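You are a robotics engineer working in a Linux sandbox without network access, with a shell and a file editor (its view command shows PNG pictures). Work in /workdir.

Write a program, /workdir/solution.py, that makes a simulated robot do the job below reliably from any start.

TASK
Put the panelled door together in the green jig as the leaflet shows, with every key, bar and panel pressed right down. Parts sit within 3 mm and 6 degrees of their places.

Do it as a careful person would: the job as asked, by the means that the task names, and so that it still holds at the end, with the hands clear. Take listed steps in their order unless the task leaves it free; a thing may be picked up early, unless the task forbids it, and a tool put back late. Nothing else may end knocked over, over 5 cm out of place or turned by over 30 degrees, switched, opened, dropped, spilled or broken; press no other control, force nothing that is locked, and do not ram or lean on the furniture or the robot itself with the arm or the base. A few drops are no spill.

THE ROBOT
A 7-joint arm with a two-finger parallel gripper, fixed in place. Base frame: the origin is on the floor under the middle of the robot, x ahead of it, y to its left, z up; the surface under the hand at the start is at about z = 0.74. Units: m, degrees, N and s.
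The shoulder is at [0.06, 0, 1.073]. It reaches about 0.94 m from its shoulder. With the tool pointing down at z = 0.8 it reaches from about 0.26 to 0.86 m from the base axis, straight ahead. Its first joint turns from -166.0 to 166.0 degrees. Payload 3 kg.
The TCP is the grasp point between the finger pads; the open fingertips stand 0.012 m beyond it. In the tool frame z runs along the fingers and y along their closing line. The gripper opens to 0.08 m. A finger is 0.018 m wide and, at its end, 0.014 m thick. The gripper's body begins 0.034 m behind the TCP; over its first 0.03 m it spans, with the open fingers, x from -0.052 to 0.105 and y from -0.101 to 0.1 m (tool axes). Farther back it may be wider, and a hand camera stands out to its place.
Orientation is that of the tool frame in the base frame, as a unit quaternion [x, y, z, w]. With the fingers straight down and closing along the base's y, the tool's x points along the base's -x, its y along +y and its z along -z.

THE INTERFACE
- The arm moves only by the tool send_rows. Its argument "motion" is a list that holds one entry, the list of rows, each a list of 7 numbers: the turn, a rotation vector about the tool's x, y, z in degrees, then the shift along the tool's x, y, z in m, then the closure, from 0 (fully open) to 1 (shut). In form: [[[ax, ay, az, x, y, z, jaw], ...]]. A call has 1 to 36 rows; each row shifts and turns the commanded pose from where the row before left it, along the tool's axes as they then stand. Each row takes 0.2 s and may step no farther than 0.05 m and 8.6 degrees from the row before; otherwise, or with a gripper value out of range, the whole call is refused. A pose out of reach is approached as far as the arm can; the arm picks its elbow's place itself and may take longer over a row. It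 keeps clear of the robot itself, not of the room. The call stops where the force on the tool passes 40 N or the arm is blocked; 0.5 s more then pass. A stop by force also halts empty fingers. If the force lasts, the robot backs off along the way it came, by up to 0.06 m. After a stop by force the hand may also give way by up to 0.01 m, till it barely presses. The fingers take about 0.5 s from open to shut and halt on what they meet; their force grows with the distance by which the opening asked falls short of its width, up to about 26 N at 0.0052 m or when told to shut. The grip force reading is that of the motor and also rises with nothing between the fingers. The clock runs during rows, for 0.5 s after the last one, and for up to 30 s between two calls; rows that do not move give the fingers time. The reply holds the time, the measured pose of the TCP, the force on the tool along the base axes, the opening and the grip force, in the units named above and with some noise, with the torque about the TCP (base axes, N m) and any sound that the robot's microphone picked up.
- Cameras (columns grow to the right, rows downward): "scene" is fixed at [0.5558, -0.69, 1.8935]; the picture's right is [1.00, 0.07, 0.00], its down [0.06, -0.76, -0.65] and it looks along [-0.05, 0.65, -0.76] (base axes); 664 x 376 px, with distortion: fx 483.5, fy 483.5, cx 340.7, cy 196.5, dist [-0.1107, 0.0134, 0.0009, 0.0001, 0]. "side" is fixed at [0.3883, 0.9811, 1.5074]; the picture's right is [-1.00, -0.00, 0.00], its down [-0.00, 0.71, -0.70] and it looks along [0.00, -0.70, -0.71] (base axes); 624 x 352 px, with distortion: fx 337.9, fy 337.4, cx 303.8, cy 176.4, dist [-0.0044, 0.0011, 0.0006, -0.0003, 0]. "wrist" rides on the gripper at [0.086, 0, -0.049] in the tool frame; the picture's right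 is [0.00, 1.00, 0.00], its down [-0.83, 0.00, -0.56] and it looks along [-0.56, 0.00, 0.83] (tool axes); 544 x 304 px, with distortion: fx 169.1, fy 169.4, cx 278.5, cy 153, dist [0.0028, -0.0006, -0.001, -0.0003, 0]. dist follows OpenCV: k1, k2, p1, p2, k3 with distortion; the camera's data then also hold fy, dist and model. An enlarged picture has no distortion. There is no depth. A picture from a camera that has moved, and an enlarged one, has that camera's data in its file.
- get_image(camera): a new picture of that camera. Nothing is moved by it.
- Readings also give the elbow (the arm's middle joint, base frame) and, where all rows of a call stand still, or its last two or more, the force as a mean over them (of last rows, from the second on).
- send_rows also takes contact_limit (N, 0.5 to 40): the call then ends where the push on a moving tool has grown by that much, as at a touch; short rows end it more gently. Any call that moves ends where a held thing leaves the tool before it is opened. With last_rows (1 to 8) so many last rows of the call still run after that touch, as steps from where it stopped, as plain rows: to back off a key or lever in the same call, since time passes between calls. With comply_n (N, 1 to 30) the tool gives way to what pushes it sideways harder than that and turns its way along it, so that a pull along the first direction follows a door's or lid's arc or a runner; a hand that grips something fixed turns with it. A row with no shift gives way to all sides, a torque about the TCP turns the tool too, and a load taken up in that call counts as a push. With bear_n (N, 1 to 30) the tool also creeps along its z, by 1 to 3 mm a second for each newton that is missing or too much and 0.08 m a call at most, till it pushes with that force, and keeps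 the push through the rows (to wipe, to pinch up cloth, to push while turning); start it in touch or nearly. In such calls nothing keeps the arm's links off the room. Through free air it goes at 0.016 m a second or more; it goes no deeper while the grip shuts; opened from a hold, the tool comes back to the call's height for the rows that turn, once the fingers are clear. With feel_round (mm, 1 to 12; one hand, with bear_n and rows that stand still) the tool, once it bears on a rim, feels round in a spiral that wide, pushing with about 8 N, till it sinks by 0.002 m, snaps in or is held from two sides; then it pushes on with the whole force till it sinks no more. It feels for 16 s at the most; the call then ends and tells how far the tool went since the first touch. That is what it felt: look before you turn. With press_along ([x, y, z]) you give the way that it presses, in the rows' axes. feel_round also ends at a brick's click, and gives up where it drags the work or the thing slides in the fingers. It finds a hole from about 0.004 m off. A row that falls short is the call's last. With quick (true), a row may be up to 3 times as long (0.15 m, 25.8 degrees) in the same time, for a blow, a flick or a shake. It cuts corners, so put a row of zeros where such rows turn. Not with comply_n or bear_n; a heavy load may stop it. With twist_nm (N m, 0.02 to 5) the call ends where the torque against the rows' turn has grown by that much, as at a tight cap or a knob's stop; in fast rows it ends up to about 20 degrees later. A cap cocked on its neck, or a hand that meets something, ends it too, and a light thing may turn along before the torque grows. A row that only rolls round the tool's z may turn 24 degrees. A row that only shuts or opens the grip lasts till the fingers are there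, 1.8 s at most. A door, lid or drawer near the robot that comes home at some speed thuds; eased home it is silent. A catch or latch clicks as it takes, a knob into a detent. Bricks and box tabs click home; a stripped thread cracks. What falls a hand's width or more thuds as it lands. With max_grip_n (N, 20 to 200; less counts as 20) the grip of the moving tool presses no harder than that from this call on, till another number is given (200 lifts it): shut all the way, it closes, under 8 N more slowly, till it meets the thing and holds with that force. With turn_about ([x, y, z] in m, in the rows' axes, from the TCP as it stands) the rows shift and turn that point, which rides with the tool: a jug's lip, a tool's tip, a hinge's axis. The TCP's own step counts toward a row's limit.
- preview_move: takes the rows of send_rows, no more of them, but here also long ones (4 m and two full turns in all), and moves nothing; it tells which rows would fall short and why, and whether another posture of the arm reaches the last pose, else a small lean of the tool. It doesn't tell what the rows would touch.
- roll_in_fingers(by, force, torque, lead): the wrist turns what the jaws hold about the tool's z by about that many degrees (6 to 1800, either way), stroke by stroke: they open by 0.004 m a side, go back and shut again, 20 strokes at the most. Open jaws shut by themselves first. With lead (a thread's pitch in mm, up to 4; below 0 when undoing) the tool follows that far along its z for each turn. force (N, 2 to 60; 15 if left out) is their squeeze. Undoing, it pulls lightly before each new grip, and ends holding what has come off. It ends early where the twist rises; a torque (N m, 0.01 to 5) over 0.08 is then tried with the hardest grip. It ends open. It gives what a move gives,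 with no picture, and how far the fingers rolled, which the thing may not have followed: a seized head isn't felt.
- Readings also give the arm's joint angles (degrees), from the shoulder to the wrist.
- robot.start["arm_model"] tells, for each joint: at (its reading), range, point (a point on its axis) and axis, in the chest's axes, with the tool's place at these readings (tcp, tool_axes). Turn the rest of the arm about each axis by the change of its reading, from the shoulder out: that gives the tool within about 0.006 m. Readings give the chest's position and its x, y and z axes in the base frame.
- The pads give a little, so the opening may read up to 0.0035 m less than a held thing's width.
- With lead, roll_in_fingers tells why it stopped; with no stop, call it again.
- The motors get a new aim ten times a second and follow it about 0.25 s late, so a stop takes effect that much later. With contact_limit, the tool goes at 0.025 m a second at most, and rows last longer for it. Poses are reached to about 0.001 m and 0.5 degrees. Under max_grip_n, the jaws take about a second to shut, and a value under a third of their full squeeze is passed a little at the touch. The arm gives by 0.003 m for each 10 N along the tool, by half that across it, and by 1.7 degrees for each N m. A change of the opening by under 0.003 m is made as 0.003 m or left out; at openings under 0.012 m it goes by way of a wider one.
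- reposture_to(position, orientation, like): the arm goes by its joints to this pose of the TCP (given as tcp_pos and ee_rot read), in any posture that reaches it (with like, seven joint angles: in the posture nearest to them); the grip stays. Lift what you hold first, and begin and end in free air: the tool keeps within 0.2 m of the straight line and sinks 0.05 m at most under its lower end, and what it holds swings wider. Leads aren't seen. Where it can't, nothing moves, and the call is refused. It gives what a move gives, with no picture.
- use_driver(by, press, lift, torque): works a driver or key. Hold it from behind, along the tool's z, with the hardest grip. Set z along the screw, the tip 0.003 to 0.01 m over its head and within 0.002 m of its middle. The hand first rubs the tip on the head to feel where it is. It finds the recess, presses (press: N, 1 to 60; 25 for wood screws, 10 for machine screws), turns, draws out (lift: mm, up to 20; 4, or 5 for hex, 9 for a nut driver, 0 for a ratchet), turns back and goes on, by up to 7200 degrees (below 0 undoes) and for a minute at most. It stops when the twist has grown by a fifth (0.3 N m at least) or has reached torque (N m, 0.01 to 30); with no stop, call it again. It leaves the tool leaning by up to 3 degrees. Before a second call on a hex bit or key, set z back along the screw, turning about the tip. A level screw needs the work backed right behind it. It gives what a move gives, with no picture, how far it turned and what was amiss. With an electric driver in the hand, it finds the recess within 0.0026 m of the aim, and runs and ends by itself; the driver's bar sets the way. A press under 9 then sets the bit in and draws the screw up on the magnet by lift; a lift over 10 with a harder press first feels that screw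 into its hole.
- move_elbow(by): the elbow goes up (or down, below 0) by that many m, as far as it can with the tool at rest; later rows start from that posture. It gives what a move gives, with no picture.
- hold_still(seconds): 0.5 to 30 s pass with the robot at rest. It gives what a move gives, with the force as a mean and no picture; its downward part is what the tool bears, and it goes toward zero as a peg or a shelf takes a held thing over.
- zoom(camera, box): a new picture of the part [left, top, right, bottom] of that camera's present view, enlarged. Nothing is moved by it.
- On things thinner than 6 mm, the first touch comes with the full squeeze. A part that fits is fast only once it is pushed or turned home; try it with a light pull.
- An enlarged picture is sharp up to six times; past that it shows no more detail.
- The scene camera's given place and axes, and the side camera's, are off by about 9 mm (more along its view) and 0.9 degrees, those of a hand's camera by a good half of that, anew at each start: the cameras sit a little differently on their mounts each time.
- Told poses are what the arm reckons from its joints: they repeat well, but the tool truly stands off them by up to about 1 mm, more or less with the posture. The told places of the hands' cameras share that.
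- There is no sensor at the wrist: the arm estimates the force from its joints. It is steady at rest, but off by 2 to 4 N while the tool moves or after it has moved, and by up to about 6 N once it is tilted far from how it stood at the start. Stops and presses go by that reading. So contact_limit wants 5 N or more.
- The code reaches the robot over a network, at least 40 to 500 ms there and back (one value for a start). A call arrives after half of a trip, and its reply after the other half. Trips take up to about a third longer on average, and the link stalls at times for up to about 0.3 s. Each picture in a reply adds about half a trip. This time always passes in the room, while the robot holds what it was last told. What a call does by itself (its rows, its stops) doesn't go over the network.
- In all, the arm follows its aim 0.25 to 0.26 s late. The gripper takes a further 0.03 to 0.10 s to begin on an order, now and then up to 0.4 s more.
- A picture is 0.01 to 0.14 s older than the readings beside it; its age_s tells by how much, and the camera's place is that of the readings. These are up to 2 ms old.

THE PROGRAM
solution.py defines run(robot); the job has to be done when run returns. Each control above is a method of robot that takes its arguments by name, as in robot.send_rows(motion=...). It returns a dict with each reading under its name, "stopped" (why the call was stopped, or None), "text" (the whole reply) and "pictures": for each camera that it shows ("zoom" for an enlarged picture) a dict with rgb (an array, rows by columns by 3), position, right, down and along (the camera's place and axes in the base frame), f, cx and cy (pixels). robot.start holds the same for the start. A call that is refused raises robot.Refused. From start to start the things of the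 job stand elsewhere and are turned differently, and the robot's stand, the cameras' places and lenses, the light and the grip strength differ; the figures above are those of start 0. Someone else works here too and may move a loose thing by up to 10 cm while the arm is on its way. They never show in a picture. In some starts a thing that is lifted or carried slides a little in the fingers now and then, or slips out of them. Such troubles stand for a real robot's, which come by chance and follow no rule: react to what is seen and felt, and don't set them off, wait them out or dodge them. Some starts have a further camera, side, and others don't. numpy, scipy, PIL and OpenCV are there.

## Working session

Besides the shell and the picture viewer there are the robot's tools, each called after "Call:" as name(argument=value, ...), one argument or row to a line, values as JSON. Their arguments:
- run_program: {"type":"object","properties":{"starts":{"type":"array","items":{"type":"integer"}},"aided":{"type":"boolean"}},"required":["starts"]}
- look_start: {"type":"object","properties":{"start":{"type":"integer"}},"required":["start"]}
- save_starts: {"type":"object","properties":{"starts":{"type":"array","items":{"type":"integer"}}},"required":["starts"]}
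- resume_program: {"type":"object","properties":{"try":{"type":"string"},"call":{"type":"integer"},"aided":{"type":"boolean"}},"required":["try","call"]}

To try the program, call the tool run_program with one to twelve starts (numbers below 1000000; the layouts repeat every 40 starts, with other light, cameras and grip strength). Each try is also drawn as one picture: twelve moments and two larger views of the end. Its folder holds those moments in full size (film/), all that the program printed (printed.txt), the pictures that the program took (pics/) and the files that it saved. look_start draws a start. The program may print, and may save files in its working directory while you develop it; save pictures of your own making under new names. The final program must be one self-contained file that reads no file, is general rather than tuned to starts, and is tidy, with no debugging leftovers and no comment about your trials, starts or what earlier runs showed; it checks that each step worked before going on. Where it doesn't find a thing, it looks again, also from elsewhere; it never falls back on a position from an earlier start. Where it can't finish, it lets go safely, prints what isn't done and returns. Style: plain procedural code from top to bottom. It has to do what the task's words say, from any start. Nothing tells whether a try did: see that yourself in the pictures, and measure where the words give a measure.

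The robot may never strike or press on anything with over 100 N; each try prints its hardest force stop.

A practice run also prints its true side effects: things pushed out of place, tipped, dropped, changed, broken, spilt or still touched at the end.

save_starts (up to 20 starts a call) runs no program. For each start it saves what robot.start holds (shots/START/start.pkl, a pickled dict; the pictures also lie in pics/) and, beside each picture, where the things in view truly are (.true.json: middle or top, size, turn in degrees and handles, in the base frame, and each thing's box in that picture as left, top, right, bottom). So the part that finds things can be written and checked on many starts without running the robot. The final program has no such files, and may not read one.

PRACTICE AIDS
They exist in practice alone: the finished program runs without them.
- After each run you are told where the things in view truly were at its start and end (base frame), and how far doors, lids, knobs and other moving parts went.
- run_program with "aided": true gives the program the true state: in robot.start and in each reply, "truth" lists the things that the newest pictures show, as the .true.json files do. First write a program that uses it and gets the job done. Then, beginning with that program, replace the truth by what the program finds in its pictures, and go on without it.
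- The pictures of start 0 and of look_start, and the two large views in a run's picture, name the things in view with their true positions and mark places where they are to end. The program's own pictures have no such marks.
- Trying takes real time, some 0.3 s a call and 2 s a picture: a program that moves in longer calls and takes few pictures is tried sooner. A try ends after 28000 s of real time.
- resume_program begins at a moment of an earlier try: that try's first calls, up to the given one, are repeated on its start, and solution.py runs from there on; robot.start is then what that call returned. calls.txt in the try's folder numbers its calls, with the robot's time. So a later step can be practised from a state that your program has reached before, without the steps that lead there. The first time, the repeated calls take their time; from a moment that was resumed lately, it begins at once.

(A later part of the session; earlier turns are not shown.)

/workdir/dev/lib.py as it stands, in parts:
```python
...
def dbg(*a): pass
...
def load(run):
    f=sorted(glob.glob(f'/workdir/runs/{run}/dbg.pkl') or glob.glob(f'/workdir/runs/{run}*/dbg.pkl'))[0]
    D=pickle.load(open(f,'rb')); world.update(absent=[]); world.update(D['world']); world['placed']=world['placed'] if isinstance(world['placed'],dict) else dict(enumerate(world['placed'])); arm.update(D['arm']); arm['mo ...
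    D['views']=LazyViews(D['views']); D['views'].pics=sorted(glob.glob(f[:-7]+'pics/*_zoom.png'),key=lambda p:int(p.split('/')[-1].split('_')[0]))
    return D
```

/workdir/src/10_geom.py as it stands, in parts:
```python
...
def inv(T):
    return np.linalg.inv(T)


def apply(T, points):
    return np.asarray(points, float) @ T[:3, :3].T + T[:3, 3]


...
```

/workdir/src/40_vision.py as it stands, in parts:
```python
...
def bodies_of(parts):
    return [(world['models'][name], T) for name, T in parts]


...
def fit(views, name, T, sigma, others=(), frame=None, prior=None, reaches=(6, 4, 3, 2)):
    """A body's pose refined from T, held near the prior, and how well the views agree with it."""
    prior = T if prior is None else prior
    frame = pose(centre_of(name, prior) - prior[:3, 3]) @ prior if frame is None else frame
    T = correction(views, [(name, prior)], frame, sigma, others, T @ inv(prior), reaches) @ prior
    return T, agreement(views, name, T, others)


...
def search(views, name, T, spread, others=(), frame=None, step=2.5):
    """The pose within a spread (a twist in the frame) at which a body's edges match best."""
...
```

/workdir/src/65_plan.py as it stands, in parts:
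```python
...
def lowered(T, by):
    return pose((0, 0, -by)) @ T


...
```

Call:
run_program(
  starts=[1,6,7,8,11,15,23,32,35,36,21,26],
)

```text
start 1: the program ran to its end; ended at 1366 s after 803 calls; force stops 1, the hardest at 47 N; side effects: none; picture: runs/019_start1/film.png
truly, at the start (base frame, m): long mitred stile middle [0.447, 0.255, 0.757], turned -4.0 degrees; short mitred rail middle [0.48, 0.116, 0.757], turned -4.0 degrees; short cross bar middle [0.428, -0.453, 0.754], turned 2.0 degrees; long mitred stile middle [0.442, 0.187, 0.757], turned -4.0 degrees; short mitred rail middle [0.476, 0.049, 0.757], turned -4.0 degrees; short cross bar middle [0.429, -0.493, 0.754], turned 2.0 degrees; long middle bar middle [0.446, -0.408, 0.757], turned 2.0 degrees; walnut panel middle [0.334, -0.605, 0.758], turned -88.0 degrees; walnut panel middle [0.484, -0.599, 0.758], turned -88.0 degrees; oak panel middle [0.409, -0.602, 0.758], turned -88.0 degrees; oak panel middle [0.573, -0.521, 0.758], turned -88.0 degrees; walnut panel middle [0.574, -0.602, 0.758], turned -170.0 degrees; walnut panel middle [0.321, -0.533, 0.758], turned -88.0 degrees; butterfly key middle [0.283, 0.156, 0.76], turned 39.0 degrees; butterfly key middle [0.294, 0.066, 0.76], turned -96.0 degrees; butterfly key middle [0.334, 0.137, 0.76], turned -53.0 degrees
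truly, at the end (base frame, m): long mitred stile middle [0.382, -0.189, 0.763], turned -90.0 degrees; short mitred rail middle [0.467, -0.068, 0.763], turned 180.0 degrees; short cross bar middle [0.466, -0.152, 0.769], turned 0.0 degrees; long mitred stile middle [0.55, -0.189, 0.763], turned 90.0 degrees; short mitred rail middle [0.466, -0.311, 0.763], turned 0.0 degrees; short cross bar middle [0.466, -0.226, 0.769], turned 0.0 degrees; long middle bar middle [0.466, -0.189, 0.763], turned 90.0 degrees; walnut panel middle [0.429, -0.115, 0.769], turned -90.0 degrees; walnut panel middle [0.503, -0.264, 0.769], turned -90.0 degrees; oak panel middle [0.503, -0.189, 0.769], turned -90.0 degrees; oak panel middle [0.43, -0.189, 0.769], turned -90.0 degrees; walnut panel middle [0.429, -0.264, 0.769], turned -180.0 degrees; walnut panel middle [0.504, -0.115, 0.769], turned -90.0 degrees; butterfly key middle [0.381, -0.067, 0.771], turned -135.0 degrees; butterfly key middle [0.551, -0.312, 0.771], turned 46.0 degrees; butterfly key middle [0.38, -0.311, 0.771], turned -45.0 degrees
real 1284 s; cpu 63 s; MB 314 calls 803 placed 17

start 6: the program ran to its end; ended at 1345 s after 845 calls; force stops 1, the hardest at 40 N; side effects: none; picture: runs/019_start6/film.png
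truly, at the start (base frame, m): long mitred stile middle [0.216, 0.577, 0.757], turned -137.0 degrees; short mitred rail middle [0.315, 0.458, 0.757], turned 45.0 degrees; short cross bar middle [0.66, 0.025, 0.754], turned 46.0 degrees; long mitred stile middle [0.238, 0.477, 0.757], turned 45.0 degrees; short mitred rail middle [0.363, 0.41, 0.757], turned 45.0 degrees; short cross bar middle [0.689, -0.003, 0.754], turned 46.0 degrees; long middle bar middle [0.642, 0.07, 0.757], turned 46.0 degrees; walnut panel middle [0.696, -0.15, 0.758], turned -44.0 degrees; walnut panel middle [0.801, -0.042, 0.758], turned -44.0 degrees; oak panel middle [0.748, -0.096, 0.758], turned -44.0 degrees; oak panel middle [0.812, 0.075, 0.758], turned -44.0 degrees; walnut panel middle [0.853, 0.011, 0.758], turned -44.0 degrees; walnut panel middle [0.637, -0.106, 0.758], turned -44.0 degrees; butterfly key middle [0.163, 0.281, 0.752], turned 63.0 degrees; butterfly key middle [0.231, 0.286, 0.76], turned -47.0 degrees; butterfly key middle [0.223, 0.357, 0.76], turned -39.0 degrees
truly, at the end (base frame, m): long mitred stile middle [0.442, 0.169, 0.763], turned -45.0 degrees; short mitred rail middle [0.415, 0.315, 0.763], turned -135.0 degrees; short cross bar middle [0.475, 0.255, 0.766], turned 45.0 degrees; long mitred stile middle [0.56, 0.289, 0.763], turned 135.0 degrees; short mitred rail middle [0.587, 0.144, 0.763], turned 45.0 degrees; short cross bar middle [0.528, 0.203, 0.765], turned 45.0 degrees; long middle bar middle [0.501, 0.229, 0.763], turned 135.0 degrees; walnut panel middle [0.423, 0.256, 0.769], turned -45.0 degrees; walnut panel middle [0.579, 0.203, 0.769], turned -45.0 degrees; oak panel middle [0.527, 0.256, 0.769], turned -45.0 degrees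; oak panel middle [0.475, 0.203, 0.769], turned -45.0 degrees; walnut panel middle [0.527, 0.151, 0.769], turned -44.0 degrees; walnut panel middle [0.474, 0.308, 0.769], turned -44.0 degrees; butterfly key middle [0.647, 0.203, 0.771], turned -89.0 degrees; butterfly key middle [0.474, 0.375, 0.771], turned -1.0 degrees; butterfly key middle [0.355, 0.254, 0.771], turned -89.0 degrees
real 1230 s; cpu 62 s; MB 313 calls 845 placed 17

start 7: the program ran to its end; ended at 1302 s after 829 calls; force stops 0; side effects: none; picture: runs/019_start7/film.png
truly, at the start (base frame, m): long mitred stile middle [0.503, 0.311, 0.757], turned -4.0 degrees; short mitred rail middle [0.493, 0.18, 0.757], turned -3.0 degrees; short cross bar middle [0.424, -0.421, 0.754], turned 0.0 degrees; long mitred stile middle [0.455, 0.25, 0.757], turned -3.0 degrees; short mitred rail middle [0.489, 0.112, 0.757], turned -3.0 degrees; short cross bar middle [0.424, -0.461, 0.754], turned 0.0 degrees; long middle bar middle [0.444, -0.377, 0.757], turned 0.0 degrees; walnut panel middle [0.324, -0.569, 0.758], turned -90.0 degrees; walnut panel middle [0.474, -0.569, 0.758], turned -90.0 degrees; oak panel middle [0.399, -0.569, 0.758], turned -90.0 degrees; oak panel middle [0.566, -0.495, 0.758], turned -90.0 degrees; walnut panel middle [0.549, -0.569, 0.758], turned -90.0 degrees; walnut panel middle [0.314, -0.497, 0.758], turned -90.0 degrees; butterfly key middle [0.319, 0.212, 0.76], turned 150.0 degrees; butterfly key middle [0.27, 0.146, 0.747], turned 81.0 degrees; butterfly key middle [0.356, 0.181, 0.76], turned -87.0 degrees
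truly, at the end (base frame, m): long mitred stile middle [0.382, -0.14, 0.763], turned -90.0 degrees; short mitred rail middle [0.466, -0.019, 0.763], turned 180.0 degrees; short cross bar middle [0.466, -0.103, 0.77], turned 0.0 degrees; long mitred stile middle [0.55, -0.14, 0.763], turned 90.0 degrees; short mitred rail middle [0.466, -0.261, 0.763], turned 0.0 degrees; short cross bar middle [0.467, -0.177, 0.768], turned 0.0 degrees; long middle bar middle [0.466, -0.14, 0.763], turned 90.0 degrees; walnut panel middle [0.429, -0.066, 0.769], turned -90.0 degrees; walnut panel middle [0.503, -0.214, 0.769], turned -91.0 degrees; oak panel middle [0.503, -0.14, 0.769], turned -90.0 degrees; oak panel middle [0.429, -0.14, 0.769], turned -89.0 degrees; walnut panel middle [0.429, -0.214, 0.769], turned -90.0 degrees; walnut panel middle [0.503, -0.066, 0.769], turned -90.0 degrees; butterfly key middle [0.38, -0.261, 0.771], turned 135.0 degrees; butterfly key middle [0.551, -0.262, 0.771], turned 45.0 degrees; butterfly key middle [0.381, -0.019, 0.771], turned -135.0 degrees
real 1198 s; cpu 67 s; MB 313 calls 829 placed 17

start 8: the program ran to its end; ended at 1269 s after 795 calls; force stops 0; side effects: none; picture: runs/019_start8/film.png
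truly, at the start (base frame, m): long mitred stile middle [0.463, 0.368, 0.757], turned -5.0 degrees; short mitred rail middle [0.493, 0.229, 0.757], turned -5.0 degrees; short cross bar middle [0.408, -0.382, 0.754], turned 1.0 degrees; long mitred stile middle [0.457, 0.3, 0.757], turned -5.0 degrees; short mitred rail middle [0.487, 0.161, 0.757], turned -5.0 degrees; short cross bar middle [0.408, -0.422, 0.754], turned 1.0 degrees; long middle bar middle [0.427, -0.338, 0.757], turned 1.0 degrees; walnut panel middle [0.31, -0.532, 0.758], turned -89.0 degrees; walnut panel middle [0.46, -0.529, 0.758], turned -89.0 degrees; oak panel middle [0.385, -0.531, 0.758], turned -89.0 degrees; oak panel middle [0.551, -0.454, 0.758], turned -89.0 degrees; walnut panel middle [0.535, -0.528, 0.758], turned -89.0 degrees; walnut panel middle [0.299, -0.46, 0.758], turned -89.0 degrees; butterfly key middle [0.291, 0.233, 0.76], turned -157.0 degrees; butterfly key middle [0.306, 0.183, 0.76], turned -97.0 degrees; butterfly key middle [0.356, 0.235, 0.76], turned -89.0 degrees
truly, at the end (base frame, m): long mitred stile middle [0.382, -0.086, 0.763], turned -90.0 degrees; short mitred rail middle [0.467, 0.035, 0.763], turned 180.0 degrees; short cross bar middle [0.467, -0.049, 0.765], turned 0.0 degrees; long mitred stile middle [0.551, -0.086, 0.763], turned 90.0 degrees; short mitred rail middle [0.467, -0.207, 0.763], turned 0.0 degrees; short cross bar middle [0.466, -0.123, 0.77], turned 0.0 degrees; long middle bar middle [0.467, -0.086, 0.763], turned 90.0 degrees; walnut panel middle [0.43, -0.012, 0.769], turned -90.0 degrees; walnut panel middle [0.503, -0.161, 0.769], turned -90.0 degrees; oak panel middle [0.504, -0.087, 0.769], turned -90.0 degrees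; oak panel middle [0.43, -0.086, 0.769], turned -90.0 degrees; walnut panel middle [0.429, -0.161, 0.769], turned -90.0 degrees; walnut panel middle [0.504, -0.012, 0.769], turned -90.0 degrees; butterfly key middle [0.381, -0.208, 0.771], turned 135.0 degrees; butterfly key middle [0.551, -0.208, 0.771], turned -135.0 degrees; butterfly key middle [0.382, 0.036, 0.771], turned -136.0 degrees
real 1168 s; cpu 66 s; MB 313 calls 795 placed 17

start 11: the program ran to its end; ended at 1301 s after 844 calls; force stops 0; side effects: none; picture: runs/019_start11/film.png
truly, at the start (base frame, m): long mitred stile middle [0.182, 0.553, 0.757], turned -142.0 degrees; short mitred rail middle [0.315, 0.458, 0.757], turned 45.0 degrees; short cross bar middle [0.656, -0.007, 0.754], turned 47.0 degrees; long mitred stile middle [0.237, 0.477, 0.757], turned 45.0 degrees; short mitred rail middle [0.363, 0.41, 0.757], turned 45.0 degrees; short cross bar middle [0.685, -0.034, 0.754], turned 47.0 degrees; long middle bar middle [0.638, 0.038, 0.757], turned 47.0 degrees; walnut panel middle [0.695, -0.181, 0.758], turned -43.0 degrees; walnut panel middle [0.798, -0.072, 0.758], turned -43.0 degrees; oak panel middle [0.746, -0.127, 0.758], turned -43.0 degrees; oak panel middle [0.807, 0.045, 0.758], turned -43.0 degrees; walnut panel middle [0.899, 0.015, 0.758], turned 25.0 degrees; walnut panel middle [0.636, -0.139, 0.758], turned -43.0 degrees; butterfly key middle [0.136, 0.332, 0.752], turned -46.0 degrees; butterfly key middle [0.196, 0.255, 0.747], turned 128.0 degrees; butterfly key middle [0.223, 0.357, 0.76], turned -39.0 degrees
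truly, at the end (base frame, m): long mitred stile middle [0.441, 0.17, 0.763], turned -45.0 degrees; short mitred rail middle [0.415, 0.315, 0.763], turned -135.0 degrees; short cross bar middle [0.474, 0.256, 0.769], turned 45.0 degrees; long mitred stile middle [0.56, 0.289, 0.763], turned 135.0 degrees; short mitred rail middle [0.586, 0.144, 0.763], turned 45.0 degrees; short cross bar middle [0.527, 0.204, 0.769], turned 45.0 degrees; long middle bar middle [0.5, 0.23, 0.763], turned 135.0 degrees; walnut panel middle [0.579, 0.203, 0.769], turned -45.0 degrees; walnut panel middle [0.422, 0.256, 0.769], turned -45.0 degrees; oak panel middle [0.527, 0.256, 0.769], turned -45.0 degrees; oak panel middle [0.475, 0.203, 0.769], turned -45.0 degrees; walnut panel middle [0.474, 0.308, 0.769], turned 45.0 degrees; walnut panel middle [0.527, 0.151, 0.769], turned -45.0 degrees; butterfly key middle [0.474, 0.376, 0.772], turned 0.0 degrees; butterfly key middle [0.647, 0.203, 0.772], turned 90.0 degrees; butterfly key middle [0.354, 0.255, 0.771], turned -89.0 degrees
real 1161 s; cpu 67 s; MB 307 calls 844 placed 17

start 15: the program ran to its end; ended at 1225 s after 825 calls; force stops 1, the hardest at 51 N; side effects: none; picture: runs/019_start15/film.png
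truly, at the start (base frame, m): long mitred stile middle [0.304, 0.666, 0.757], turned -128.0 degrees; short mitred rail middle [0.37, 0.517, 0.757], turned 40.0 degrees; short cross bar middle [0.728, 0.101, 0.754], turned 47.0 degrees; long mitred stile middle [0.295, 0.542, 0.757], turned 40.0 degrees; short mitred rail middle [0.414, 0.464, 0.757], turned 40.0 degrees; short cross bar middle [0.758, 0.073, 0.754], turned 47.0 degrees; long middle bar middle [0.71, 0.145, 0.757], turned 47.0 degrees; walnut panel middle [0.769, -0.073, 0.758], turned -43.0 degrees; walnut panel middle [0.871, 0.037, 0.758], turned -43.0 degrees; oak panel middle [0.82, -0.018, 0.758], turned -43.0 degrees; oak panel middle [0.879, 0.154, 0.758], turned -43.0 degrees; walnut panel middle [0.922, 0.092, 0.758], turned -43.0 degrees; walnut panel middle [0.709, -0.032, 0.758], turned -43.0 degrees; butterfly key middle [0.212, 0.403, 0.76], turned -61.0 degrees; butterfly key middle [0.27, 0.353, 0.76], turned -52.0 degrees; butterfly key middle [0.269, 0.425, 0.76], turned -44.0 degrees
truly, at the end (base frame, m): long mitred stile middle [0.509, 0.243, 0.763], turned -45.0 degrees; short mitred rail middle [0.483, 0.388, 0.763], turned -135.0 degrees; short cross bar middle [0.542, 0.329, 0.767], turned 45.0 degrees; long mitred stile middle [0.628, 0.362, 0.763], turned 135.0 degrees; short mitred rail middle [0.654, 0.218, 0.763], turned 45.0 degrees; short cross bar middle [0.595, 0.277, 0.765], turned 45.0 degrees; long middle bar middle [0.569, 0.303, 0.763], turned 135.0 degrees; walnut panel middle [0.49, 0.329, 0.769], turned -45.0 degrees; walnut panel middle [0.647, 0.277, 0.769], turned -45.0 degrees; oak panel middle [0.595, 0.329, 0.769], turned -45.0 degrees;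 oak panel middle [0.543, 0.277, 0.769], turned -45.0 degrees; walnut panel middle [0.595, 0.224, 0.769], turned -45.0 degrees; walnut panel middle [0.542, 0.382, 0.769], turned -45.0 degrees; butterfly key middle [0.543, 0.449, 0.771], turned -1.0 degrees; butterfly key middle [0.715, 0.277, 0.771], turned -90.0 degrees; butterfly key middle [0.423, 0.329, 0.771], turned -89.0 degrees
real 1148 s; cpu 61 s; MB 313 calls 825 placed 17

start 23: the program ran to its end; ended at 1312 s after 912 calls; force stops 0; side effects: none; picture: runs/019_start23/film.png
truly, at the start (base frame, m): long mitred stile middle [0.236, 0.536, 0.757], turned 47.0 degrees; short mitred rail middle [0.364, 0.474, 0.757], turned 47.0 degrees; short cross bar middle [0.735, 0.032, 0.754], turned 38.0 degrees; long mitred stile middle [0.286, 0.49, 0.757], turned 47.0 degrees; short mitred rail middle [0.414, 0.428, 0.757], turned 47.0 degrees; short cross bar middle [0.759, 0.001, 0.754], turned 38.0 degrees; long middle bar middle [0.723, 0.079, 0.757], turned 38.0 degrees; walnut panel middle [0.748, -0.146, 0.758], turned -52.0 degrees; walnut panel middle [0.866, -0.053, 0.758], turned -52.0 degrees; oak panel middle [0.807, -0.099, 0.758], turned -52.0 degrees; oak panel middle [0.892, 0.062, 0.758], turned -52.0 degrees; walnut panel middle [0.942, -0.016, 0.758], turned -32.0 degrees; walnut panel middle [0.695, -0.096, 0.758], turned -52.0 degrees; butterfly key middle [0.245, 0.337, 0.76], turned -53.0 degrees; butterfly key middle [0.262, 0.254, 0.747], turned -39.0 degrees; butterfly key middle [0.276, 0.37, 0.76], turned -37.0 degrees
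truly, at the end (base frame, m): long mitred stile middle [0.51, 0.17, 0.763], turned -45.0 degrees; short mitred rail middle [0.484, 0.316, 0.763], turned -135.0 degrees; short cross bar middle [0.544, 0.257, 0.766], turned 45.0 degrees; long mitred stile middle [0.629, 0.29, 0.763], turned 135.0 degrees; short mitred rail middle [0.655, 0.144, 0.763], turned 45.0 degrees; short cross bar middle [0.596, 0.204, 0.767], turned 45.0 degrees; long middle bar middle [0.569, 0.23, 0.763], turned 135.0 degrees; walnut panel middle [0.491, 0.256, 0.769], turned -45.0 degrees; walnut panel middle [0.648, 0.204, 0.769], turned -45.0 degrees; oak panel middle [0.595, 0.256, 0.769], turned -45.0 degrees; oak panel middle [0.543, 0.203, 0.769], turned -45.0 degrees; walnut panel middle [0.942, -0.016, 0.758], turned -32.0 degrees; walnut panel middle [0.544, 0.309, 0.769], turned -45.0 degrees; butterfly key middle [0.543, 0.377, 0.771], turned 0.0 degrees; butterfly key middle [0.716, 0.204, 0.771], turned -90.0 degrees; butterfly key middle [0.595, 0.083, 0.771], turned -1.0 degrees
Not done: walnut panel
real 1046 s; cpu 85 s; MB 313 calls 912 placed 16

start 32: the program ran to its end; ended at 1388 s after 785 calls; force stops 0; side effects: none; picture: runs/019_start32/film.png
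truly, at the start (base frame, m): long mitred stile middle [0.436, 0.342, 0.757], turned 3.0 degrees; short mitred rail middle [0.485, 0.208, 0.757], turned 3.0 degrees; short cross bar middle [0.419, -0.35, 0.754], turned 5.0 degrees; long mitred stile middle [0.439, 0.274, 0.757], turned 3.0 degrees; short mitred rail middle [0.489, 0.14, 0.757], turned 3.0 degrees; short cross bar middle [0.423, -0.39, 0.754], turned 5.0 degrees; long middle bar middle [0.435, -0.305, 0.757], turned 5.0 degrees; walnut panel middle [0.333, -0.507, 0.758], turned -85.0 degrees; walnut panel middle [0.483, -0.493, 0.758], turned -85.0 degrees; oak panel middle [0.408, -0.5, 0.758], turned -85.0 degrees; oak panel middle [0.567, -0.411, 0.758], turned -85.0 degrees; walnut panel middle [0.557, -0.486, 0.758], turned -85.0 degrees; walnut panel middle [0.317, -0.436, 0.758], turned -85.0 degrees; butterfly key middle [0.304, 0.192, 0.76], turned -97.0 degrees; butterfly key middle [0.307, 0.136, 0.76], turned -89.0 degrees; butterfly key middle [0.349, 0.195, 0.76], turned -81.0 degrees
truly, at the end (base frame, m): long mitred stile middle [0.382, -0.087, 0.763], turned -90.0 degrees; short mitred rail middle [0.466, -0.209, 0.763], turned 0.0 degrees; short cross bar middle [0.466, -0.051, 0.766], turned 0.0 degrees; long mitred stile middle [0.551, -0.088, 0.763], turned 90.0 degrees; short mitred rail middle [0.466, 0.033, 0.763], turned 180.0 degrees; short cross bar middle [0.467, -0.125, 0.768], turned 0.0 degrees; long middle bar middle [0.466, -0.088, 0.763], turned 90.0 degrees; walnut panel middle [0.429, -0.014, 0.769], turned -90.0 degrees; walnut panel middle [0.503, -0.162, 0.769], turned -90.0 degrees; oak panel middle [0.503, -0.088, 0.769], turned -90.0 degrees;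 oak panel middle [0.429, -0.087, 0.769], turned -90.0 degrees; walnut panel middle [0.429, -0.162, 0.769], turned -90.0 degrees; walnut panel middle [0.503, -0.014, 0.769], turned -90.0 degrees; butterfly key middle [0.551, 0.034, 0.771], turned -45.0 degrees; butterfly key middle [0.381, 0.035, 0.771], turned 45.0 degrees; butterfly key middle [0.551, -0.21, 0.771], turned -135.0 degrees
real 1209 s; cpu 62 s; MB 313 calls 785 placed 17

start 35: the program ran to its end; ended at 1473 s after 793 calls; force stops 2, the hardest at 54 N; side effects: none; picture: runs/019_start35/film.png
truly, at the start (base frame, m): long mitred stile middle [0.214, 0.599, 0.757], turned -126.0 degrees; short mitred rail middle [0.37, 0.554, 0.757], turned 45.0 degrees; short cross bar middle [0.702, 0.138, 0.754], turned 45.0 degrees; long mitred stile middle [0.292, 0.572, 0.757], turned 45.0 degrees; short mitred rail middle [0.418, 0.506, 0.757], turned 45.0 degrees; short cross bar middle [0.731, 0.109, 0.754], turned 45.0 degrees; long middle bar middle [0.685, 0.183, 0.757], turned 45.0 degrees; walnut panel middle [0.737, -0.038, 0.758], turned -45.0 degrees; walnut panel middle [0.843, 0.069, 0.758], turned -45.0 degrees; oak panel middle [0.79, 0.016, 0.758], turned -45.0 degrees; oak panel middle [0.855, 0.187, 0.758], turned -45.0 degrees; walnut panel middle [0.895, 0.123, 0.758], turned -45.0 degrees; walnut panel middle [0.679, 0.006, 0.758], turned -45.0 degrees; butterfly key middle [0.205, 0.408, 0.756], turned 32.0 degrees; butterfly key middle [0.286, 0.381, 0.76], turned -47.0 degrees; butterfly key middle [0.278, 0.452, 0.76], turned -39.0 degrees
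truly, at the end (base frame, m): long mitred stile middle [0.596, 0.395, 0.763], turned 135.0 degrees; short mitred rail middle [0.45, 0.421, 0.763], turned -135.0 degrees; short cross bar middle [0.51, 0.362, 0.77], turned 45.0 degrees; long mitred stile middle [0.477, 0.276, 0.763], turned -45.0 degrees; short mitred rail middle [0.622, 0.25, 0.763], turned 45.0 degrees; short cross bar middle [0.563, 0.31, 0.77], turned 45.0 degrees; long middle bar middle [0.536, 0.335, 0.763], turned 135.0 degrees; walnut panel middle [0.457, 0.362, 0.769], turned -45.0 degrees; walnut panel middle [0.563, 0.257, 0.769], turned -45.0 degrees; oak panel middle [0.563, 0.362, 0.769], turned -45.0 degrees; oak panel middle [0.511, 0.309, 0.769], turned -45.0 degrees; walnut panel middle [0.614, 0.309, 0.769], turned -45.0 degrees; walnut panel middle [0.509, 0.414, 0.769], turned -45.0 degrees; butterfly key middle [0.683, 0.31, 0.771], turned -90.0 degrees; butterfly key middle [0.51, 0.482, 0.771], turned 0.0 degrees; butterfly key middle [0.39, 0.362, 0.771], turned -90.0 degrees
real 1312 s; cpu 63 s; MB 313 calls 793 placed 17

start 36: the program ran to its end; ended at 1329 s after 794 calls; force stops 0; side effects: none; picture: runs/019_start36/film.png
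truly, at the start (base frame, m): long mitred stile middle [0.446, 0.398, 0.757], turned 0.0 degrees; short mitred rail middle [0.489, 0.262, 0.757], turned 0.0 degrees; short cross bar middle [0.428, -0.287, 0.754], turned -3.0 degrees; long mitred stile middle [0.447, 0.33, 0.757], turned 0.0 degrees; short mitred rail middle [0.49, 0.194, 0.757], turned 0.0 degrees; short cross bar middle [0.426, -0.327, 0.754], turned -3.0 degrees; long middle bar middle [0.451, -0.245, 0.757], turned -3.0 degrees; walnut panel middle [0.32, -0.43, 0.758], turned -93.0 degrees; walnut panel middle [0.47, -0.438, 0.758], turned -93.0 degrees; oak panel middle [0.395, -0.434, 0.758], turned -93.0 degrees; oak panel middle [0.566, -0.369, 0.758], turned -93.0 degrees; walnut panel middle [0.574, -0.461, 0.758], turned 31.0 degrees; walnut panel middle [0.314, -0.357, 0.758], turned -93.0 degrees; butterfly key middle [0.307, 0.255, 0.76], turned -100.0 degrees; butterfly key middle [0.307, 0.199, 0.76], turned -92.0 degrees; butterfly key middle [0.352, 0.255, 0.76], turned -84.0 degrees
truly, at the end (base frame, m): long mitred stile middle [0.382, -0.041, 0.763], turned -90.0 degrees; short mitred rail middle [0.466, 0.079, 0.763], turned 180.0 degrees; short cross bar middle [0.466, -0.004, 0.767], turned 0.0 degrees; long mitred stile middle [0.551, -0.041, 0.763], turned 90.0 degrees; short mitred rail middle [0.466, -0.162, 0.763], turned 0.0 degrees; short cross bar middle [0.466, -0.078, 0.765], turned 0.0 degrees; long middle bar middle [0.466, -0.041, 0.763], turned 90.0 degrees; walnut panel middle [0.429, 0.033, 0.769], turned -90.0 degrees; walnut panel middle [0.503, -0.116, 0.769], turned -90.0 degrees; oak panel middle [0.503, -0.042, 0.769], turned -90.0 degrees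; oak panel middle [0.429, -0.041, 0.769], turned -90.0 degrees; walnut panel middle [0.429, -0.115, 0.769], turned 90.0 degrees; walnut panel middle [0.503, 0.033, 0.769], turned -90.0 degrees; butterfly key middle [0.381, 0.08, 0.771], turned -135.0 degrees; butterfly key middle [0.381, -0.163, 0.771], turned -45.0 degrees; butterfly key middle [0.552, 0.08, 0.771], turned -45.0 degrees
real 1218 s; cpu 61 s; MB 313 calls 794 placed 17

start 21: the program ran to its end; ended at 1805 s after 892 calls; force stops 1, the hardest at 58 N; side effects: none; picture: runs/019_start21/film.png
truly, at the start (base frame, m): long mitred stile middle [0.107, 0.593, 0.757], turned 46.0 degrees; short mitred rail middle [0.234, 0.529, 0.757], turned 46.0 degrees; short cross bar middle [0.579, 0.073, 0.754], turned 48.0 degrees; long mitred stile middle [0.156, 0.546, 0.757], turned 46.0 degrees; short mitred rail middle [0.283, 0.482, 0.757], turned 46.0 degrees; short cross bar middle [0.608, 0.046, 0.754], turned 48.0 degrees; long middle bar middle [0.559, 0.117, 0.757], turned 48.0 degrees; walnut panel middle [0.622, -0.101, 0.758], turned -42.0 degrees; walnut panel middle [0.722, 0.011, 0.758], turned -42.0 degrees; oak panel middle [0.672, -0.045, 0.758], turned -42.0 degrees; oak panel middle [0.729, 0.129, 0.758], turned -42.0 degrees; walnut panel middle [0.809, 0.097, 0.758], turned -125.0 degrees; walnut panel middle [0.561, -0.06, 0.758], turned -42.0 degrees; butterfly key middle [0.099, 0.381, 0.76], turned -81.0 degrees; butterfly key middle [0.153, 0.355, 0.76], turned -46.0 degrees; butterfly key middle [0.144, 0.426, 0.76], turned -38.0 degrees
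truly, at the end (base frame, m): long mitred stile middle [0.369, 0.245, 0.763], turned -45.0 degrees; short mitred rail middle [0.344, 0.39, 0.763], turned -135.0 degrees; short cross bar middle [0.405, 0.328, 0.773], turned 48.0 degrees; long mitred stile middle [0.488, 0.364, 0.763], turned 135.0 degrees; short mitred rail middle [0.514, 0.219, 0.763], turned 45.0 degrees; short cross bar middle [0.455, 0.278, 0.765], turned 45.0 degrees; long middle bar middle [0.429, 0.305, 0.763], turned 135.0 degrees; walnut panel middle [0.351, 0.331, 0.769], turned -45.0 degrees; walnut panel middle [0.507, 0.278, 0.769], turned -45.0 degrees; oak panel middle [0.455, 0.33, 0.769], turned -45.0 degrees; oak panel middle [0.402, 0.278, 0.769], turned -45.0 degrees; walnut panel middle [0.455, 0.226, 0.769], turned -135.0 degrees; walnut panel middle [0.403, 0.383, 0.769], turned -45.0 degrees; butterfly key middle [0.403, 0.451, 0.771], turned -180.0 degrees; butterfly key middle [0.575, 0.278, 0.771], turned -89.0 degrees; butterfly key middle [0.454, 0.158, 0.771], turned -1.0 degrees
Not done: cross bar
real 7623 s; cpu 5959 s; MB 313 calls 892 placed 16

start 26: the program ran to its end; ended at 1313 s after 777 calls; force stops 1, the hardest at 53 N; side effects: none; picture: runs/019_start26/film.png
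truly, at the start (base frame, m): long mitred stile middle [0.18, 0.736, 0.757], turned 45.0 degrees; short mitred rail middle [0.305, 0.669, 0.757], turned 45.0 degrees; short cross bar middle [0.651, 0.248, 0.754], turned 44.0 degrees; long mitred stile middle [0.228, 0.688, 0.757], turned 45.0 degrees; short mitred rail middle [0.353, 0.621, 0.757], turned 45.0 degrees; short cross bar middle [0.679, 0.219, 0.754], turned 44.0 degrees; long middle bar middle [0.635, 0.294, 0.757], turned 44.0 degrees; walnut panel middle [0.683, 0.072, 0.758], turned -46.0 degrees; walnut panel middle [0.791, 0.177, 0.758], turned -46.0 degrees; oak panel middle [0.737, 0.125, 0.758], turned -46.0 degrees; oak panel middle [0.805, 0.294, 0.758], turned -46.0 degrees; walnut panel middle [0.844, 0.229, 0.758], turned -46.0 degrees; walnut panel middle [0.626, 0.117, 0.758], turned -46.0 degrees; butterfly key middle [0.181, 0.537, 0.76], turned -55.0 degrees; butterfly key middle [0.22, 0.497, 0.76], turned -47.0 degrees; butterfly key middle [0.212, 0.568, 0.76], turned -39.0 degrees
truly, at the end (base frame, m): long mitred stile middle [0.438, 0.385, 0.763], turned -45.0 degrees; short mitred rail middle [0.412, 0.53, 0.763], turned -135.0 degrees; short cross bar middle [0.472, 0.471, 0.769], turned 45.0 degrees; long mitred stile middle [0.557, 0.504, 0.763], turned 135.0 degrees; short mitred rail middle [0.583, 0.359, 0.763], turned 45.0 degrees; short cross bar middle [0.524, 0.419, 0.765], turned 45.0 degrees; long middle bar middle [0.498, 0.445, 0.763], turned 135.0 degrees; walnut panel middle [0.419, 0.471, 0.769], turned -45.0 degrees; walnut panel middle [0.576, 0.418, 0.769], turned -45.0 degrees; oak panel middle [0.524, 0.471, 0.769], turned -45.0 degrees; oak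 panel middle [0.472, 0.419, 0.769], turned -45.0 degrees; walnut panel middle [0.524, 0.366, 0.769], turned -45.0 degrees; walnut panel middle [0.472, 0.523, 0.769], turned -45.0 degrees; butterfly key middle [0.472, 0.591, 0.771], turned 0.0 degrees; butterfly key middle [0.644, 0.418, 0.771], turned -90.0 degrees; butterfly key middle [0.352, 0.471, 0.771], turned -90.0 degrees
real 1201 s; cpu 59 s; MB 313 calls 777 placed 17
```

```bash
cd /workdir; python dev/digest.py 330 '019_*'
```

```text
== 019_start1
0:L-0.2P1.0 2:L0.1P1.2 3:L-0.0P1.5 4:L0.2P1.1 6:L0.2P1.1 11:L4.4P1.0 15:L3.4P1.0
1 stile@46 f2.9 r0.6 r-2.9 L-0.9 P1.2 
5 key@211 f11.7 r-0.3 L1.7 P1.0 
7 key@290 f12.3 r1.7 r1.7 r1.7 L3.7 P1.2 
8 middle bar@331 L1.7 t2.8 r-0.8 P1.2,1.1,1.2 
9 cross bar@378 f11.2 r8.9 r8.9 r8.6 L10.6 t12.5 r4.6 r-1.2 t1.5 P1.2,1.5,1.0 
10 cross bar@427 f8.8 r6.6 r6.4 r6.1 L8.1 t9.4 r6.6 r6.1 r5.2 t1.7 P1.3,1.0,1.6 
12 oak panel@511 L3.8 P1.1 J0.92 [-1.55 0.09 -0.13] 
13 walnut panel@541 L3.8 P1.0 J0.92 [1.02 -0.24 -0.09] 
14 walnut panel@571 L3.6 t1.8 P1.8 J0.93 [1.64 0.29 0.24] 
== 019_start11
0:L0.1P0.3 1:L-0.3P0.4 2:L-0.0P0.4 3:L-0.2P0.3 6:L-0.1P0.4 7:L0.2P0.5 8:L0.8P0.2,0.2,0.3 10:L0.3P0.4,0.3,1.0 14:L3.6P0.3
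4 key@157 shift shift L0.3 P0.3 
5 key@243 f11.2 r-1.9 L0.1 P0.5 
9 cross bar@392 f10.6 r8.1 r8.0 r7.6 L9.6 t10.3 r8.5 r8.4 r7.9 P0.3,0.3,0.2 
11 oak panel@489 L3.2 P0.2 J0.92 [2.59 0.1 -0.21] 
12 oak panel@522 L3.6 P0.2 J0.93 [2.75 0.01 0.27] 
13 walnut panel@561 shift L2.6 P0.3 
15 walnut panel@646 L3.6 P0.4 J0.93 [-2.28 -0.4 0.15] 
16 walnut panel@676 L3.4 P0.3 J0.96 [-1.84 0.26 -0.1] 
17 final@711 P0.5 P0.2 P0.5 P0.4 P0.3 P0.4 P0.2 P0.3 P0.3,0.4,0.2 P0.2,0.2,0.4 t5.9 r-1.1 P0.4,0.3,0.8 P0.5 P0.4 P0.3 P0.4 P0.4 P0.3 
== 019_start15
0:L-0.1P-0.4 2:L0.1P-0.2 3:L-0.1P-0.5 4:L-0.1P-0.1 5:L0.1P-0.3 7:L-0.0P-0.3 11:L3.2P-0.5 13:L3.5P-0.1 14:L4.0P-0.4
1 stile@46 f3.2 r-2.4 L-0.4 P-0.1 
6 key@225 f11.8 r-1.8 L0.2 P-0.4 
8 middle bar@291 f2.9 r-1.9 L0.1 P-0.2,-0.3,-0.3 
9 cross bar@340 f10.6 r6.7 r6.0 r4.1 L6.1 t7.0 r5.2 r4.7 r3.8 P-0.2,-0.2,-0.3 
10 cross bar@391 f10.7 r7.8 r6.5 r5.5 L7.5 t8.2 r6.9 r6.6 r5.7 P-0.1,-0.2,-0.2 
12 oak panel@474 shift L3.6 P-0.1 J0.91 [1.58 0. 0.14] 
15 walnut panel@586 shift L3.1 P-0.2 J0.94 [-1.53 0.03 0.07] 
16 walnut panel@642 shift L3.9 P-0.2 J0.95 [-1.98 -0.01 -0.15] 
17 final@692 P-0.4 P-0.5 P-0.2 P-0.3 P-0.5 P-0.2 P-0.2 P-0.5 P-0.2,-0.1,-0.3 P-0.2,-0.5,-0.4 P-0.3,-0.5,-0.5 P-0.6 P-0.3 P-0.3 P-0.5 P-0.3 P-0.5 
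== 019_start21
6:L0.5P0.9 7:L0.5P1.2 11:L3.6P1.2 13:L2.6P1.1
0 stile@13 f8.6 r1.9 r1.8 r-2.5 L-0.5 P0.9 J0.90 [0.27 1.28 -0.06] 
1 stile@52 f3.4 r-2.1 L-0.1 P1.3 
2 rail@87 f2.6 r-2.2 L-0.2 P1.2 
3 rail@125 f4.2 r1.7 r1.6 r-2.0 L-0.0 P1.1 
4 key@163 f11.4 r-1.9 L0.1 P0.8 
5 key@195 f12.3 r-1.8 L0.2 P0.9 
8 middle bar@305 f6.8 r3.6 r2.9 r2.4 L4.4 t5.1 r2.5 r2.6 r2.1 P1.0,1.0,1.4 
9 cross bar@355 f11.4 r8.7 r7.8 r7.1 L9.1 t10.7 r8.3 r8.1 r7.9 P1.1,1.0,1.2 
10 cross bar@404 f10.9 r6.2 r5.0 r3.6 L5.7 t7.4 r4.5 r-1.2 P1.0,1.1,1.1 
== 019_start23
0:L0.1P-0.7 1:L-0.1P-0.8 2:L-0.1P-0.6 3:L-0.3P-0.7 5:L0.5P-0.8 6:L0.2P-1.0 11:L4.0P-0.8 13:L3.2P-0.9 14:L2.6P-0.9
4 key@155 shift shift L0.6 P-0.9 
7 key@296 shift shift LOST@335 x0.14 shift L0.0 P-1.0 
8 middle bar@394 LOST@408 f6.8 r4.0 r4.0 r3.8 L5.8 t6.2 r5.4 r-0.6 P-0.7,-0.7,-1.0 
9 cross bar@458 f3.5 r1.3 r1.3 r1.1 L3.1 t4.8 r-0.9 P-0.8,-0.9,-0.8 
10 cross bar@507 f11.6 r8.7 r7.8 r5.8 L7.8 t7.6 r-1.2 P-0.7,-1.0,-0.7 
12 oak panel@588 shift L3.8 P-0.7 
15 walnut panel@704 shift L2.6 P-0.8 
== 019_start26
0:L0.5P-0.4 1:L1.1P-0.5 2:L0.0P-0.5 3:L0.1P-0.5 4:L0.5P-0.8 6:L0.1P-0.3 7:L0.4P-0.5 13:L3.4P-0.5 14:L2.5P-0.4 15:L3.3P-0.5
5 key@189 f12.1 r-1.8 L0.2 P-0.4 
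8 middle bar@286 f4.5 r1.7 r1.2 r0.3 L2.3 t1.9 r0.3 r-0.3 P-0.3,-0.2,-0.4 
9 cross bar@336 f12.6 r8.7 r8.2 r7.7 L9.7 t9.6 r8.5 r8.3 r8.0 P-0.3,-0.7,0.1 
10 cross bar@387 f3.6 r-3.8 L-1.8 P-0.4,-0.4,-0.5 
11 oak panel@432 L3.5 P-0.5 J0.92 [-0.84 0.17 0.01] 
12 oak panel@465 L4.6 P-0.4 J0.92 [-1.53 0.13 -0.16] 
16 walnut panel@593 shift L3.5 P-0.3 
17 final@644 P-0.4 P-0.4 P-0.6 P-0.3 P-0.7 P-0.7 P-0.3 P-0.4 P-0.5,-0.5,-0.2 P-0.4,-0.5,-0.2 P-0.3,-0.5,-0.4 P-0.3 P-0.4 P-0.5 P-0.4 P-0.5 P-0.4 
== 019_start32
0:L-0.0P0.1 1:L0.0P0.2 2:L-0.0P0.3 3:L-0.4P0.2 5:L-0.0P0.2 6:L-0.2P0.0 7:L0.1P0.1 11:L3.6P0.1 13:L3.0P0.1 14:L3.5P0.2
4 key@159 f11.8 r-2.1 L-0.1 P0.3 
8 middle bar@311 f6.9 r4.6 r4.4 r4.1 L6.1 t6.3 r4.8 r4.7 r4.4 P0.2,0.3,0.2 
9 cross bar@362 f11.2 r8.6 r8.4 r7.2 L9.2 t6.8 r3.4 r3.1 r1.6 P0.2,0.5,0.3 
10 cross bar@410 f10.1 r7.4 r5.1 r2.6 L4.6 t5.5 r3.9 r3.9 r-1.0 P0.4,0.2,0.5 
12 oak panel@491 L0.2 P0.1 J0.91 [1.47 -0.48 0.03] 
15 walnut panel@585 L3.8 P0.3 J0.92 [-1.38 0.28 0.08] 
16 walnut panel@619 L2.7 P0.0 J0.94 [-2.08 0.14 -0.12] 
17 final@652 P0.2 P0.4 P0.0 P0.1 P0.0 P0.0 P0.1 P0.0 P0.1,0.4,0.1 P0.1,0.4,0.1 P0.3,0.3,0.3 P0.2 P0.1 P0.2 P0.1 P0.3 P0.2 
== 019_start35
1:L-0.0P-0.0 2:L0.2P0.1 3:L0.3P0.1 5:L0.1P-0.0 6:L-0.1P-0.1 7:L-0.1P-0.2 11:L3.6P0.1 13:L3.1P-0.1 16:L1.9P-0.0
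0 stile@13 f7.1 r-1.6 L0.4 P0.1 
4 key@152 f12.2 r-1.8 L0.2 P0.1 
8 middle bar@283 f3.5 r-0.4 L1.6 P-0.0,-0.1,0.1 
9 cross bar@330 f10.9 r8.4 r7.9 r5.3 L7.3 t8.3 r6.8 r6.7 r5.6 P-0.1,-0.0,0.2 
10 cross bar@381 f10.8 r5.0 r4.8 r2.8 L4.8 t5.7 r4.3 r4.2 r4.1 P0.2,-0.0,-0.2 
12 oak panel@465 shift L3.8 P-0.0 
14 walnut panel@545 L4.0 P-0.1 J0.90 [1.27 -0.08 0.08] 
15 walnut panel@578 shift L3.4 P0.1 
17 final@660 P0.1 P-0.0 P-0.2 P-0.0 P0.1 P0.1 P-0.2 P0.1 P0.1,-0.1,-0.0 P0.3,-0.1,0.2 P0.3,-0.0,0.2 P-0.0 P-0.1 P-0.0 P-0.0 P-0.0 P-0.2 
== 019_start36
0:L0.7P0.6 1:L0.5P0.7 2:L0.4P0.3 3:L-0.0P0.7 4:L0.1P0.5 6:L0.4P0.6 7:L0.2P0.8 10:L0.0P0.4,0.4,0.3 15:L3.1P0.4 16:L2.2P0.4
5 key@200 f12.4 r-1.9 L0.1 P0.3 
8 middle bar@300 L2.0 t2.0 r-1.4 P0.4,0.7,0.4 
9 cross bar@349 f4.5 r-1.8 L0.2 P0.6,1.0,0.8 
11 oak panel@442 L3.0 P0.6 J0.91 [-1.21 0.2 0.06] 
12 oak panel@475 L2.2 P0.5 J0.89 [-1.77 -0.49 -0.06] 
13 walnut panel@508 L3.4 P0.4 J0.91 [2.4 0.59 -0.26] 
14 walnut panel@538 L3.7 P0.6 J0.92 [1.73 0.09 0.17] 
17 final@638 P0.7 P0.7 P0.6 P0.6 P0.4 P0.5 P0.9 P0.5 P0.7,0.6,0.5 t7.0 r3.3 r3.2 r3.1 t2.4 r0.4 r0.4 r0.4 P5.1,2.3,0.7 P0.6,0.5,0.5 P0.4,0.6,0.7 P0.6 P0.4 P0.3 P0.3 P0.5 P0.6 
== 019_start6
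0:L-0.0P-0.1 1:L-0.2P-0.0 2:L-0.1P-0.2 5:L-0.1P-0.4 6:L0.3P-0.2 7:L-0.0P-0.0 10:L0.7P-0.1,-0.2,-0.0 15:L2.9P-0.3 16:L3.6P-0.3
3 rail@115 LOST@127 f3.1 r-2.7 L-0.7 P-0.1 
4 key@166 shift shift L-0.1 P-0.3 
8 middle bar@347 f6.6 r4.3 r4.0 r3.9 L5.9 t6.0 r4.8 r4.8 r4.5 P-0.1,-0.2,-0.1 
9 cross bar@400 f10.0 r7.5 r5.9 r3.7 L5.7 t6.9 r5.5 r5.0 r-1.4 P-0.4,-0.2,-0.3 
11 oak panel@497 L3.5 P-0.3 J0.91 [-1.97 -0.35 0.12] 
12 oak panel@527 L4.3 P-0.1 J0.91 [1.25 0.07 0.07] 
13 walnut panel@560 L3.7 P-0.2 J0.93 [1.42 0.34 -0.15] 
14 walnut panel@590 f11.8 r-4.9 L2.1 F40 P-0.4 J0.94 [1.42 -0.17 0.16] 
17 final@689 P-0.2 P-0.2 P-0.2 P-0.4 P-0.2 P-0.2 P-0.1 P-0.3 P-0.3,-0.2,-0.4 t5.5 r4.3 r4.1 r3.8 t1.7 r0.5 r0.3 r-1.4 P4.9,-0.4,-0.3 P-0.3,-0.1,-0.2 P-0.2,-0.2,-0.3 P-0.2 P-0.3 P-0.3 P-0.2 P-0.3 P-0.2 
== 019_start7
0:L-0.0P0.0 1:L-0.1P0.2 2:L-0.1P0.2 3:L0.2P0.1 5:L0.2P-0.0 6:L-0.2P-0.2 9:L0.2P0.1,0.3,-0.1 15:L4.0P0.2 16:L4.7P-0.2
4 key@159 shift shift L0.3 P0.0 
7 key@312 f12.2 r-1.8 L0.2 P0.3 
8 middle bar@347 f7.7 r5.3 r5.1 r4.1 L6.1 t6.0 r4.7 r4.4 r4.0 P-0.1,0.1,0.2 
10 cross bar@444 f7.3 r4.4 r4.1 r3.5 L5.5 t7.1 r5.3 r4.1 r-1.4 P-0.1,0.1,0.2 
11 oak panel@495 L3.5 P-0.1 J0.91 [-1.65 0.1 0.07] 
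12 oak panel@526 L4.1 P-0.2 J0.92 [-1.74 0.1 -0.16] 
13 walnut panel@559 L3.6 P0.1 J0.92 [1.75 -0.1 -0.17] 
14 walnut panel@592 L3.7 P0.1 J0.93 [1.42 -0.13 0.15] 
17 final@695 P-0.1 P-0.1 P0.1 P-0.0 P0.1 P0.1 P-0.2 P0.4 P-0.1,-0.1,-0.0 t6.0 r4.2 r-1.2 P0.1,0.4,0.0 P0.0,0.3,0.2 P0.0 P0.1 P-0.1 P-0.2 P0.1 P0.0 
== 019_start8
0:L-0.1P0.9 1:L0.1P1.6 2:L0.3P1.0 3:L0.3P0.9 6:L0.5P0.9 7:L0.7P0.9 11:L4.2P0.8 14:L4.6P0.9
4 key@152 f13.4 r-0.3 L1.7 P0.8 
5 key@201 f12.5 r-1.8 L0.2 P0.6 
8 middle bar@301 f6.3 r3.9 r3.4 r2.6 L4.6 t5.7 r3.3 r2.7 r1.5 P0.9,1.0,0.8 
9 cross bar@352 f10.9 r7.2 r6.0 r4.3 L6.3 t6.8 r2.8 r2.0 r0.4 P0.8,1.3,0.7 
10 cross bar@403 f3.1 r-3.0 L-1.0 P1.1,1.1,0.7 
12 oak panel@483 f11.5 r-7.0 L0.2 P0.9 
13 walnut panel@523 x0.35 L5.0 P0.9 
15 walnut panel@591 L3.1 P1.2 J0.93 [-1.24 0.14 0.15] 
16 walnut panel@628 L3.7 P1.0 J0.94 [-1.79 0.19 -0.18] 
```

```bash
cd /workdir && export OMP_NUM_THREADS=1; cat > dev/t_rise.py <<'E'
exec(open('/workdir/dev/lib.py').read())
import re
for run in sys.argv[1:]:
    D=load(run); out=[]
    for l in open(f'/workdir/runs/{run}/dbg.txt'):
        if ' parts ' not in l: continue
        c=int(l.split('|')[0]); k=int(l.split('|v')[1].split()[0]); P=[p for n,p in D['draws'] if n==k][-1]; v=D['views'][k]; s=''
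        for i,(n,T) in enumerate(P):
            if n=='cross bar':
                o=bodies_of(P[:i]+P[i+1:]); T0=T
                T,a=fit([v],n,search([v],n,lowered(T,-3),(0,0,5,0,4,0),o,step=1),(0.3,0.3,3,0.1,3,0.3),o,reaches=(3,2))
                e=apply(inv(P[0][1])@T,[(-75,0,0),(75,0,0)]); e=e[np.argsort(e[:,1])]
                s+=' (%.1f %.1f a%.1f)'%(*(e[:,2]-5),a)
        if s: out.append('%d:%ds%s'%(len(P)-2,D['log'][c-2][2].get('time',0),s))
    print(run,' | '.join(out))
E
python dev/t_rise.py 019_start11 019_start1 019_start35 019_start7 019_start26 018_start3 018_start18
```

```text
019_start11 9:673s (0.6 1.0 a0.7) | 10:744s (0.0 0.5 a0.7) (9.8 -1.7 a0.7) | 11:790s (-0.0 0.7 a0.9) (10.7 5.1 a0.5) | 12:842s (-0.4 -1.2 a0.9) (11.7 2.3 a0.5) | 13:921s (2.2 -4.7 a0.8) (11.7 2.4 a0.5) | 14:968s (2.1 -4.8 a0.8) (11.7 2.3 a0.6) | 15:1011s (-0.1 1.0 a0.9) (9.2 -2.6 a0.6) | 16:1062s (5.0 2.8 a0.9) (2.1 -1.1 a0.6)
019_start1 9:722s (-1.5 9.9 a0.7) | 10:814s (-2.2 8.7 a0.8) (7.9 -1.5 a0.6) | 11:863s (1.6 14.2 a0.5) (-0.2 -0.9 a0.7) | 12:910s (4.5 13.6 a0.5) (-0.3 -0.9 a0.8) | 13:956s (-0.5 0.2 a0.9) (5.6 2.2 a0.8) | 14:1004s (-1.0 -0.4 a0.9) (1.6 0.8 a0.7) | 15:1061s (-1.0 0.2 a0.8) (1.0 0.2 a0.8) | 16:1110s (2.4 12.1 a0.7) (-0.9 -1.8 a0.9)
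019_start35 9:695s (0.4 -0.8 a0.7) | 10:797s (0.8 -1.0 a0.7) (-0.1 0.2 a0.6) | 11:851s (4.4 -3.7 a0.6) (-3.8 3.8 a0.7) | 12:937s (5.8 -2.2 a0.6) (-0.1 0.2 a0.8) | 13:990s (0.5 -1.4 a0.7) (-0.0 1.7 a0.8) | 14:1046s (5.8 -3.9 a0.6) (4.7 3.8 a0.8) | 15:1133s (8.3 -2.3 a0.6) (2.0 -1.4 a0.7) | 16:1187s (8.6 -2.1 a0.5) (-0.9 2.9 a0.8)
019_start7 9:686s (1.0 13.6 a0.6) | 10:771s (-1.2 8.9 a0.8) (1.0 -0.2 a0.8) | 11:817s (4.5 15.3 a0.6) (-3.4 2.0 a0.7) | 12:863s (4.2 15.2 a0.7) (-0.4 -1.0 a0.8) | 13:911s (-1.6 9.8 a0.8) (4.6 0.4 a0.6) | 14:958s (-1.1 10.4 a0.8) (7.4 -1.6 a0.7) | 15:1011s (-0.9 10.6 a0.8) (0.2 -0.4 a0.8) | 16:1059s (-0.9 10.3 a0.8) (0.2 -0.4 a0.8)
019_start26 9:648s (9.7 1.4 a0.6) | 10:724s (12.5 3.8 a0.5) (-0.5 -1.4 a0.8) | 11:772s (12.0 4.8 a0.6) (-0.6 -0.8 a0.8) | 12:819s (13.8 3.6 a0.7) (-0.7 -1.3 a0.9) | 13:866s (11.5 2.3 a0.8) (-0.7 -1.0 a0.9) | 14:912s (10.6 0.5 a0.7) (-0.6 -1.0 a0.9) | 15:964s (11.2 1.9 a0.8) (-0.7 -0.9 a0.9) | 16:1044s (11.4 2.0 a0.6) (-0.6 -0.9 a0.9)
018_start3 9:546s (-1.6 9.8 a0.7) | 10:608s (-1.4 9.8 a0.7) (-0.5 0.1 a0.7) | 11:647s (3.3 12.9 a0.6) (-3.9 2.7 a0.8) | 12:713s (3.3 13.1 a0.6) (-1.1 -0.6 a0.9) | 13:754s (-2.8 7.9 a0.7) (1.2 10.0 a0.6) | 14:793s (-2.4 8.0 a0.8) (2.1 4.5 a0.8) | 15:840s (-2.4 7.9 a0.7) (0.9 2.7 a0.6) | 16:914s (-2.4 7.6 a0.7) (0.6 2.6 a0.6) | 16:1167s (0.8 1.0 a0.8) (-0.2 0.2 a0.9)
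018_start18 9:614s (-1.7 9.2 a0.7) | 10:679s (-1.0 -0.7 a0.7) (0.5 -0.1 a0.8) | 11:723s (0.3 5.4 a0.6) (-2.9 2.9 a0.8) | 12:771s (1.7 3.5 a0.9) (0.6 1.8 a0.9) | 13:819s (0.7 2.7 a0.9) (-0.2 1.4 a0.9) | 14:867s (-0.4 3.4 a0.9) (0.9 2.0 a0.8) | 15:922s (-0.2 1.8 a0.8) (-0.0 0.7 a0.8) | 16:1030s (-0.5 3.7 a0.9) (0.0 0.8 a0.8)
```

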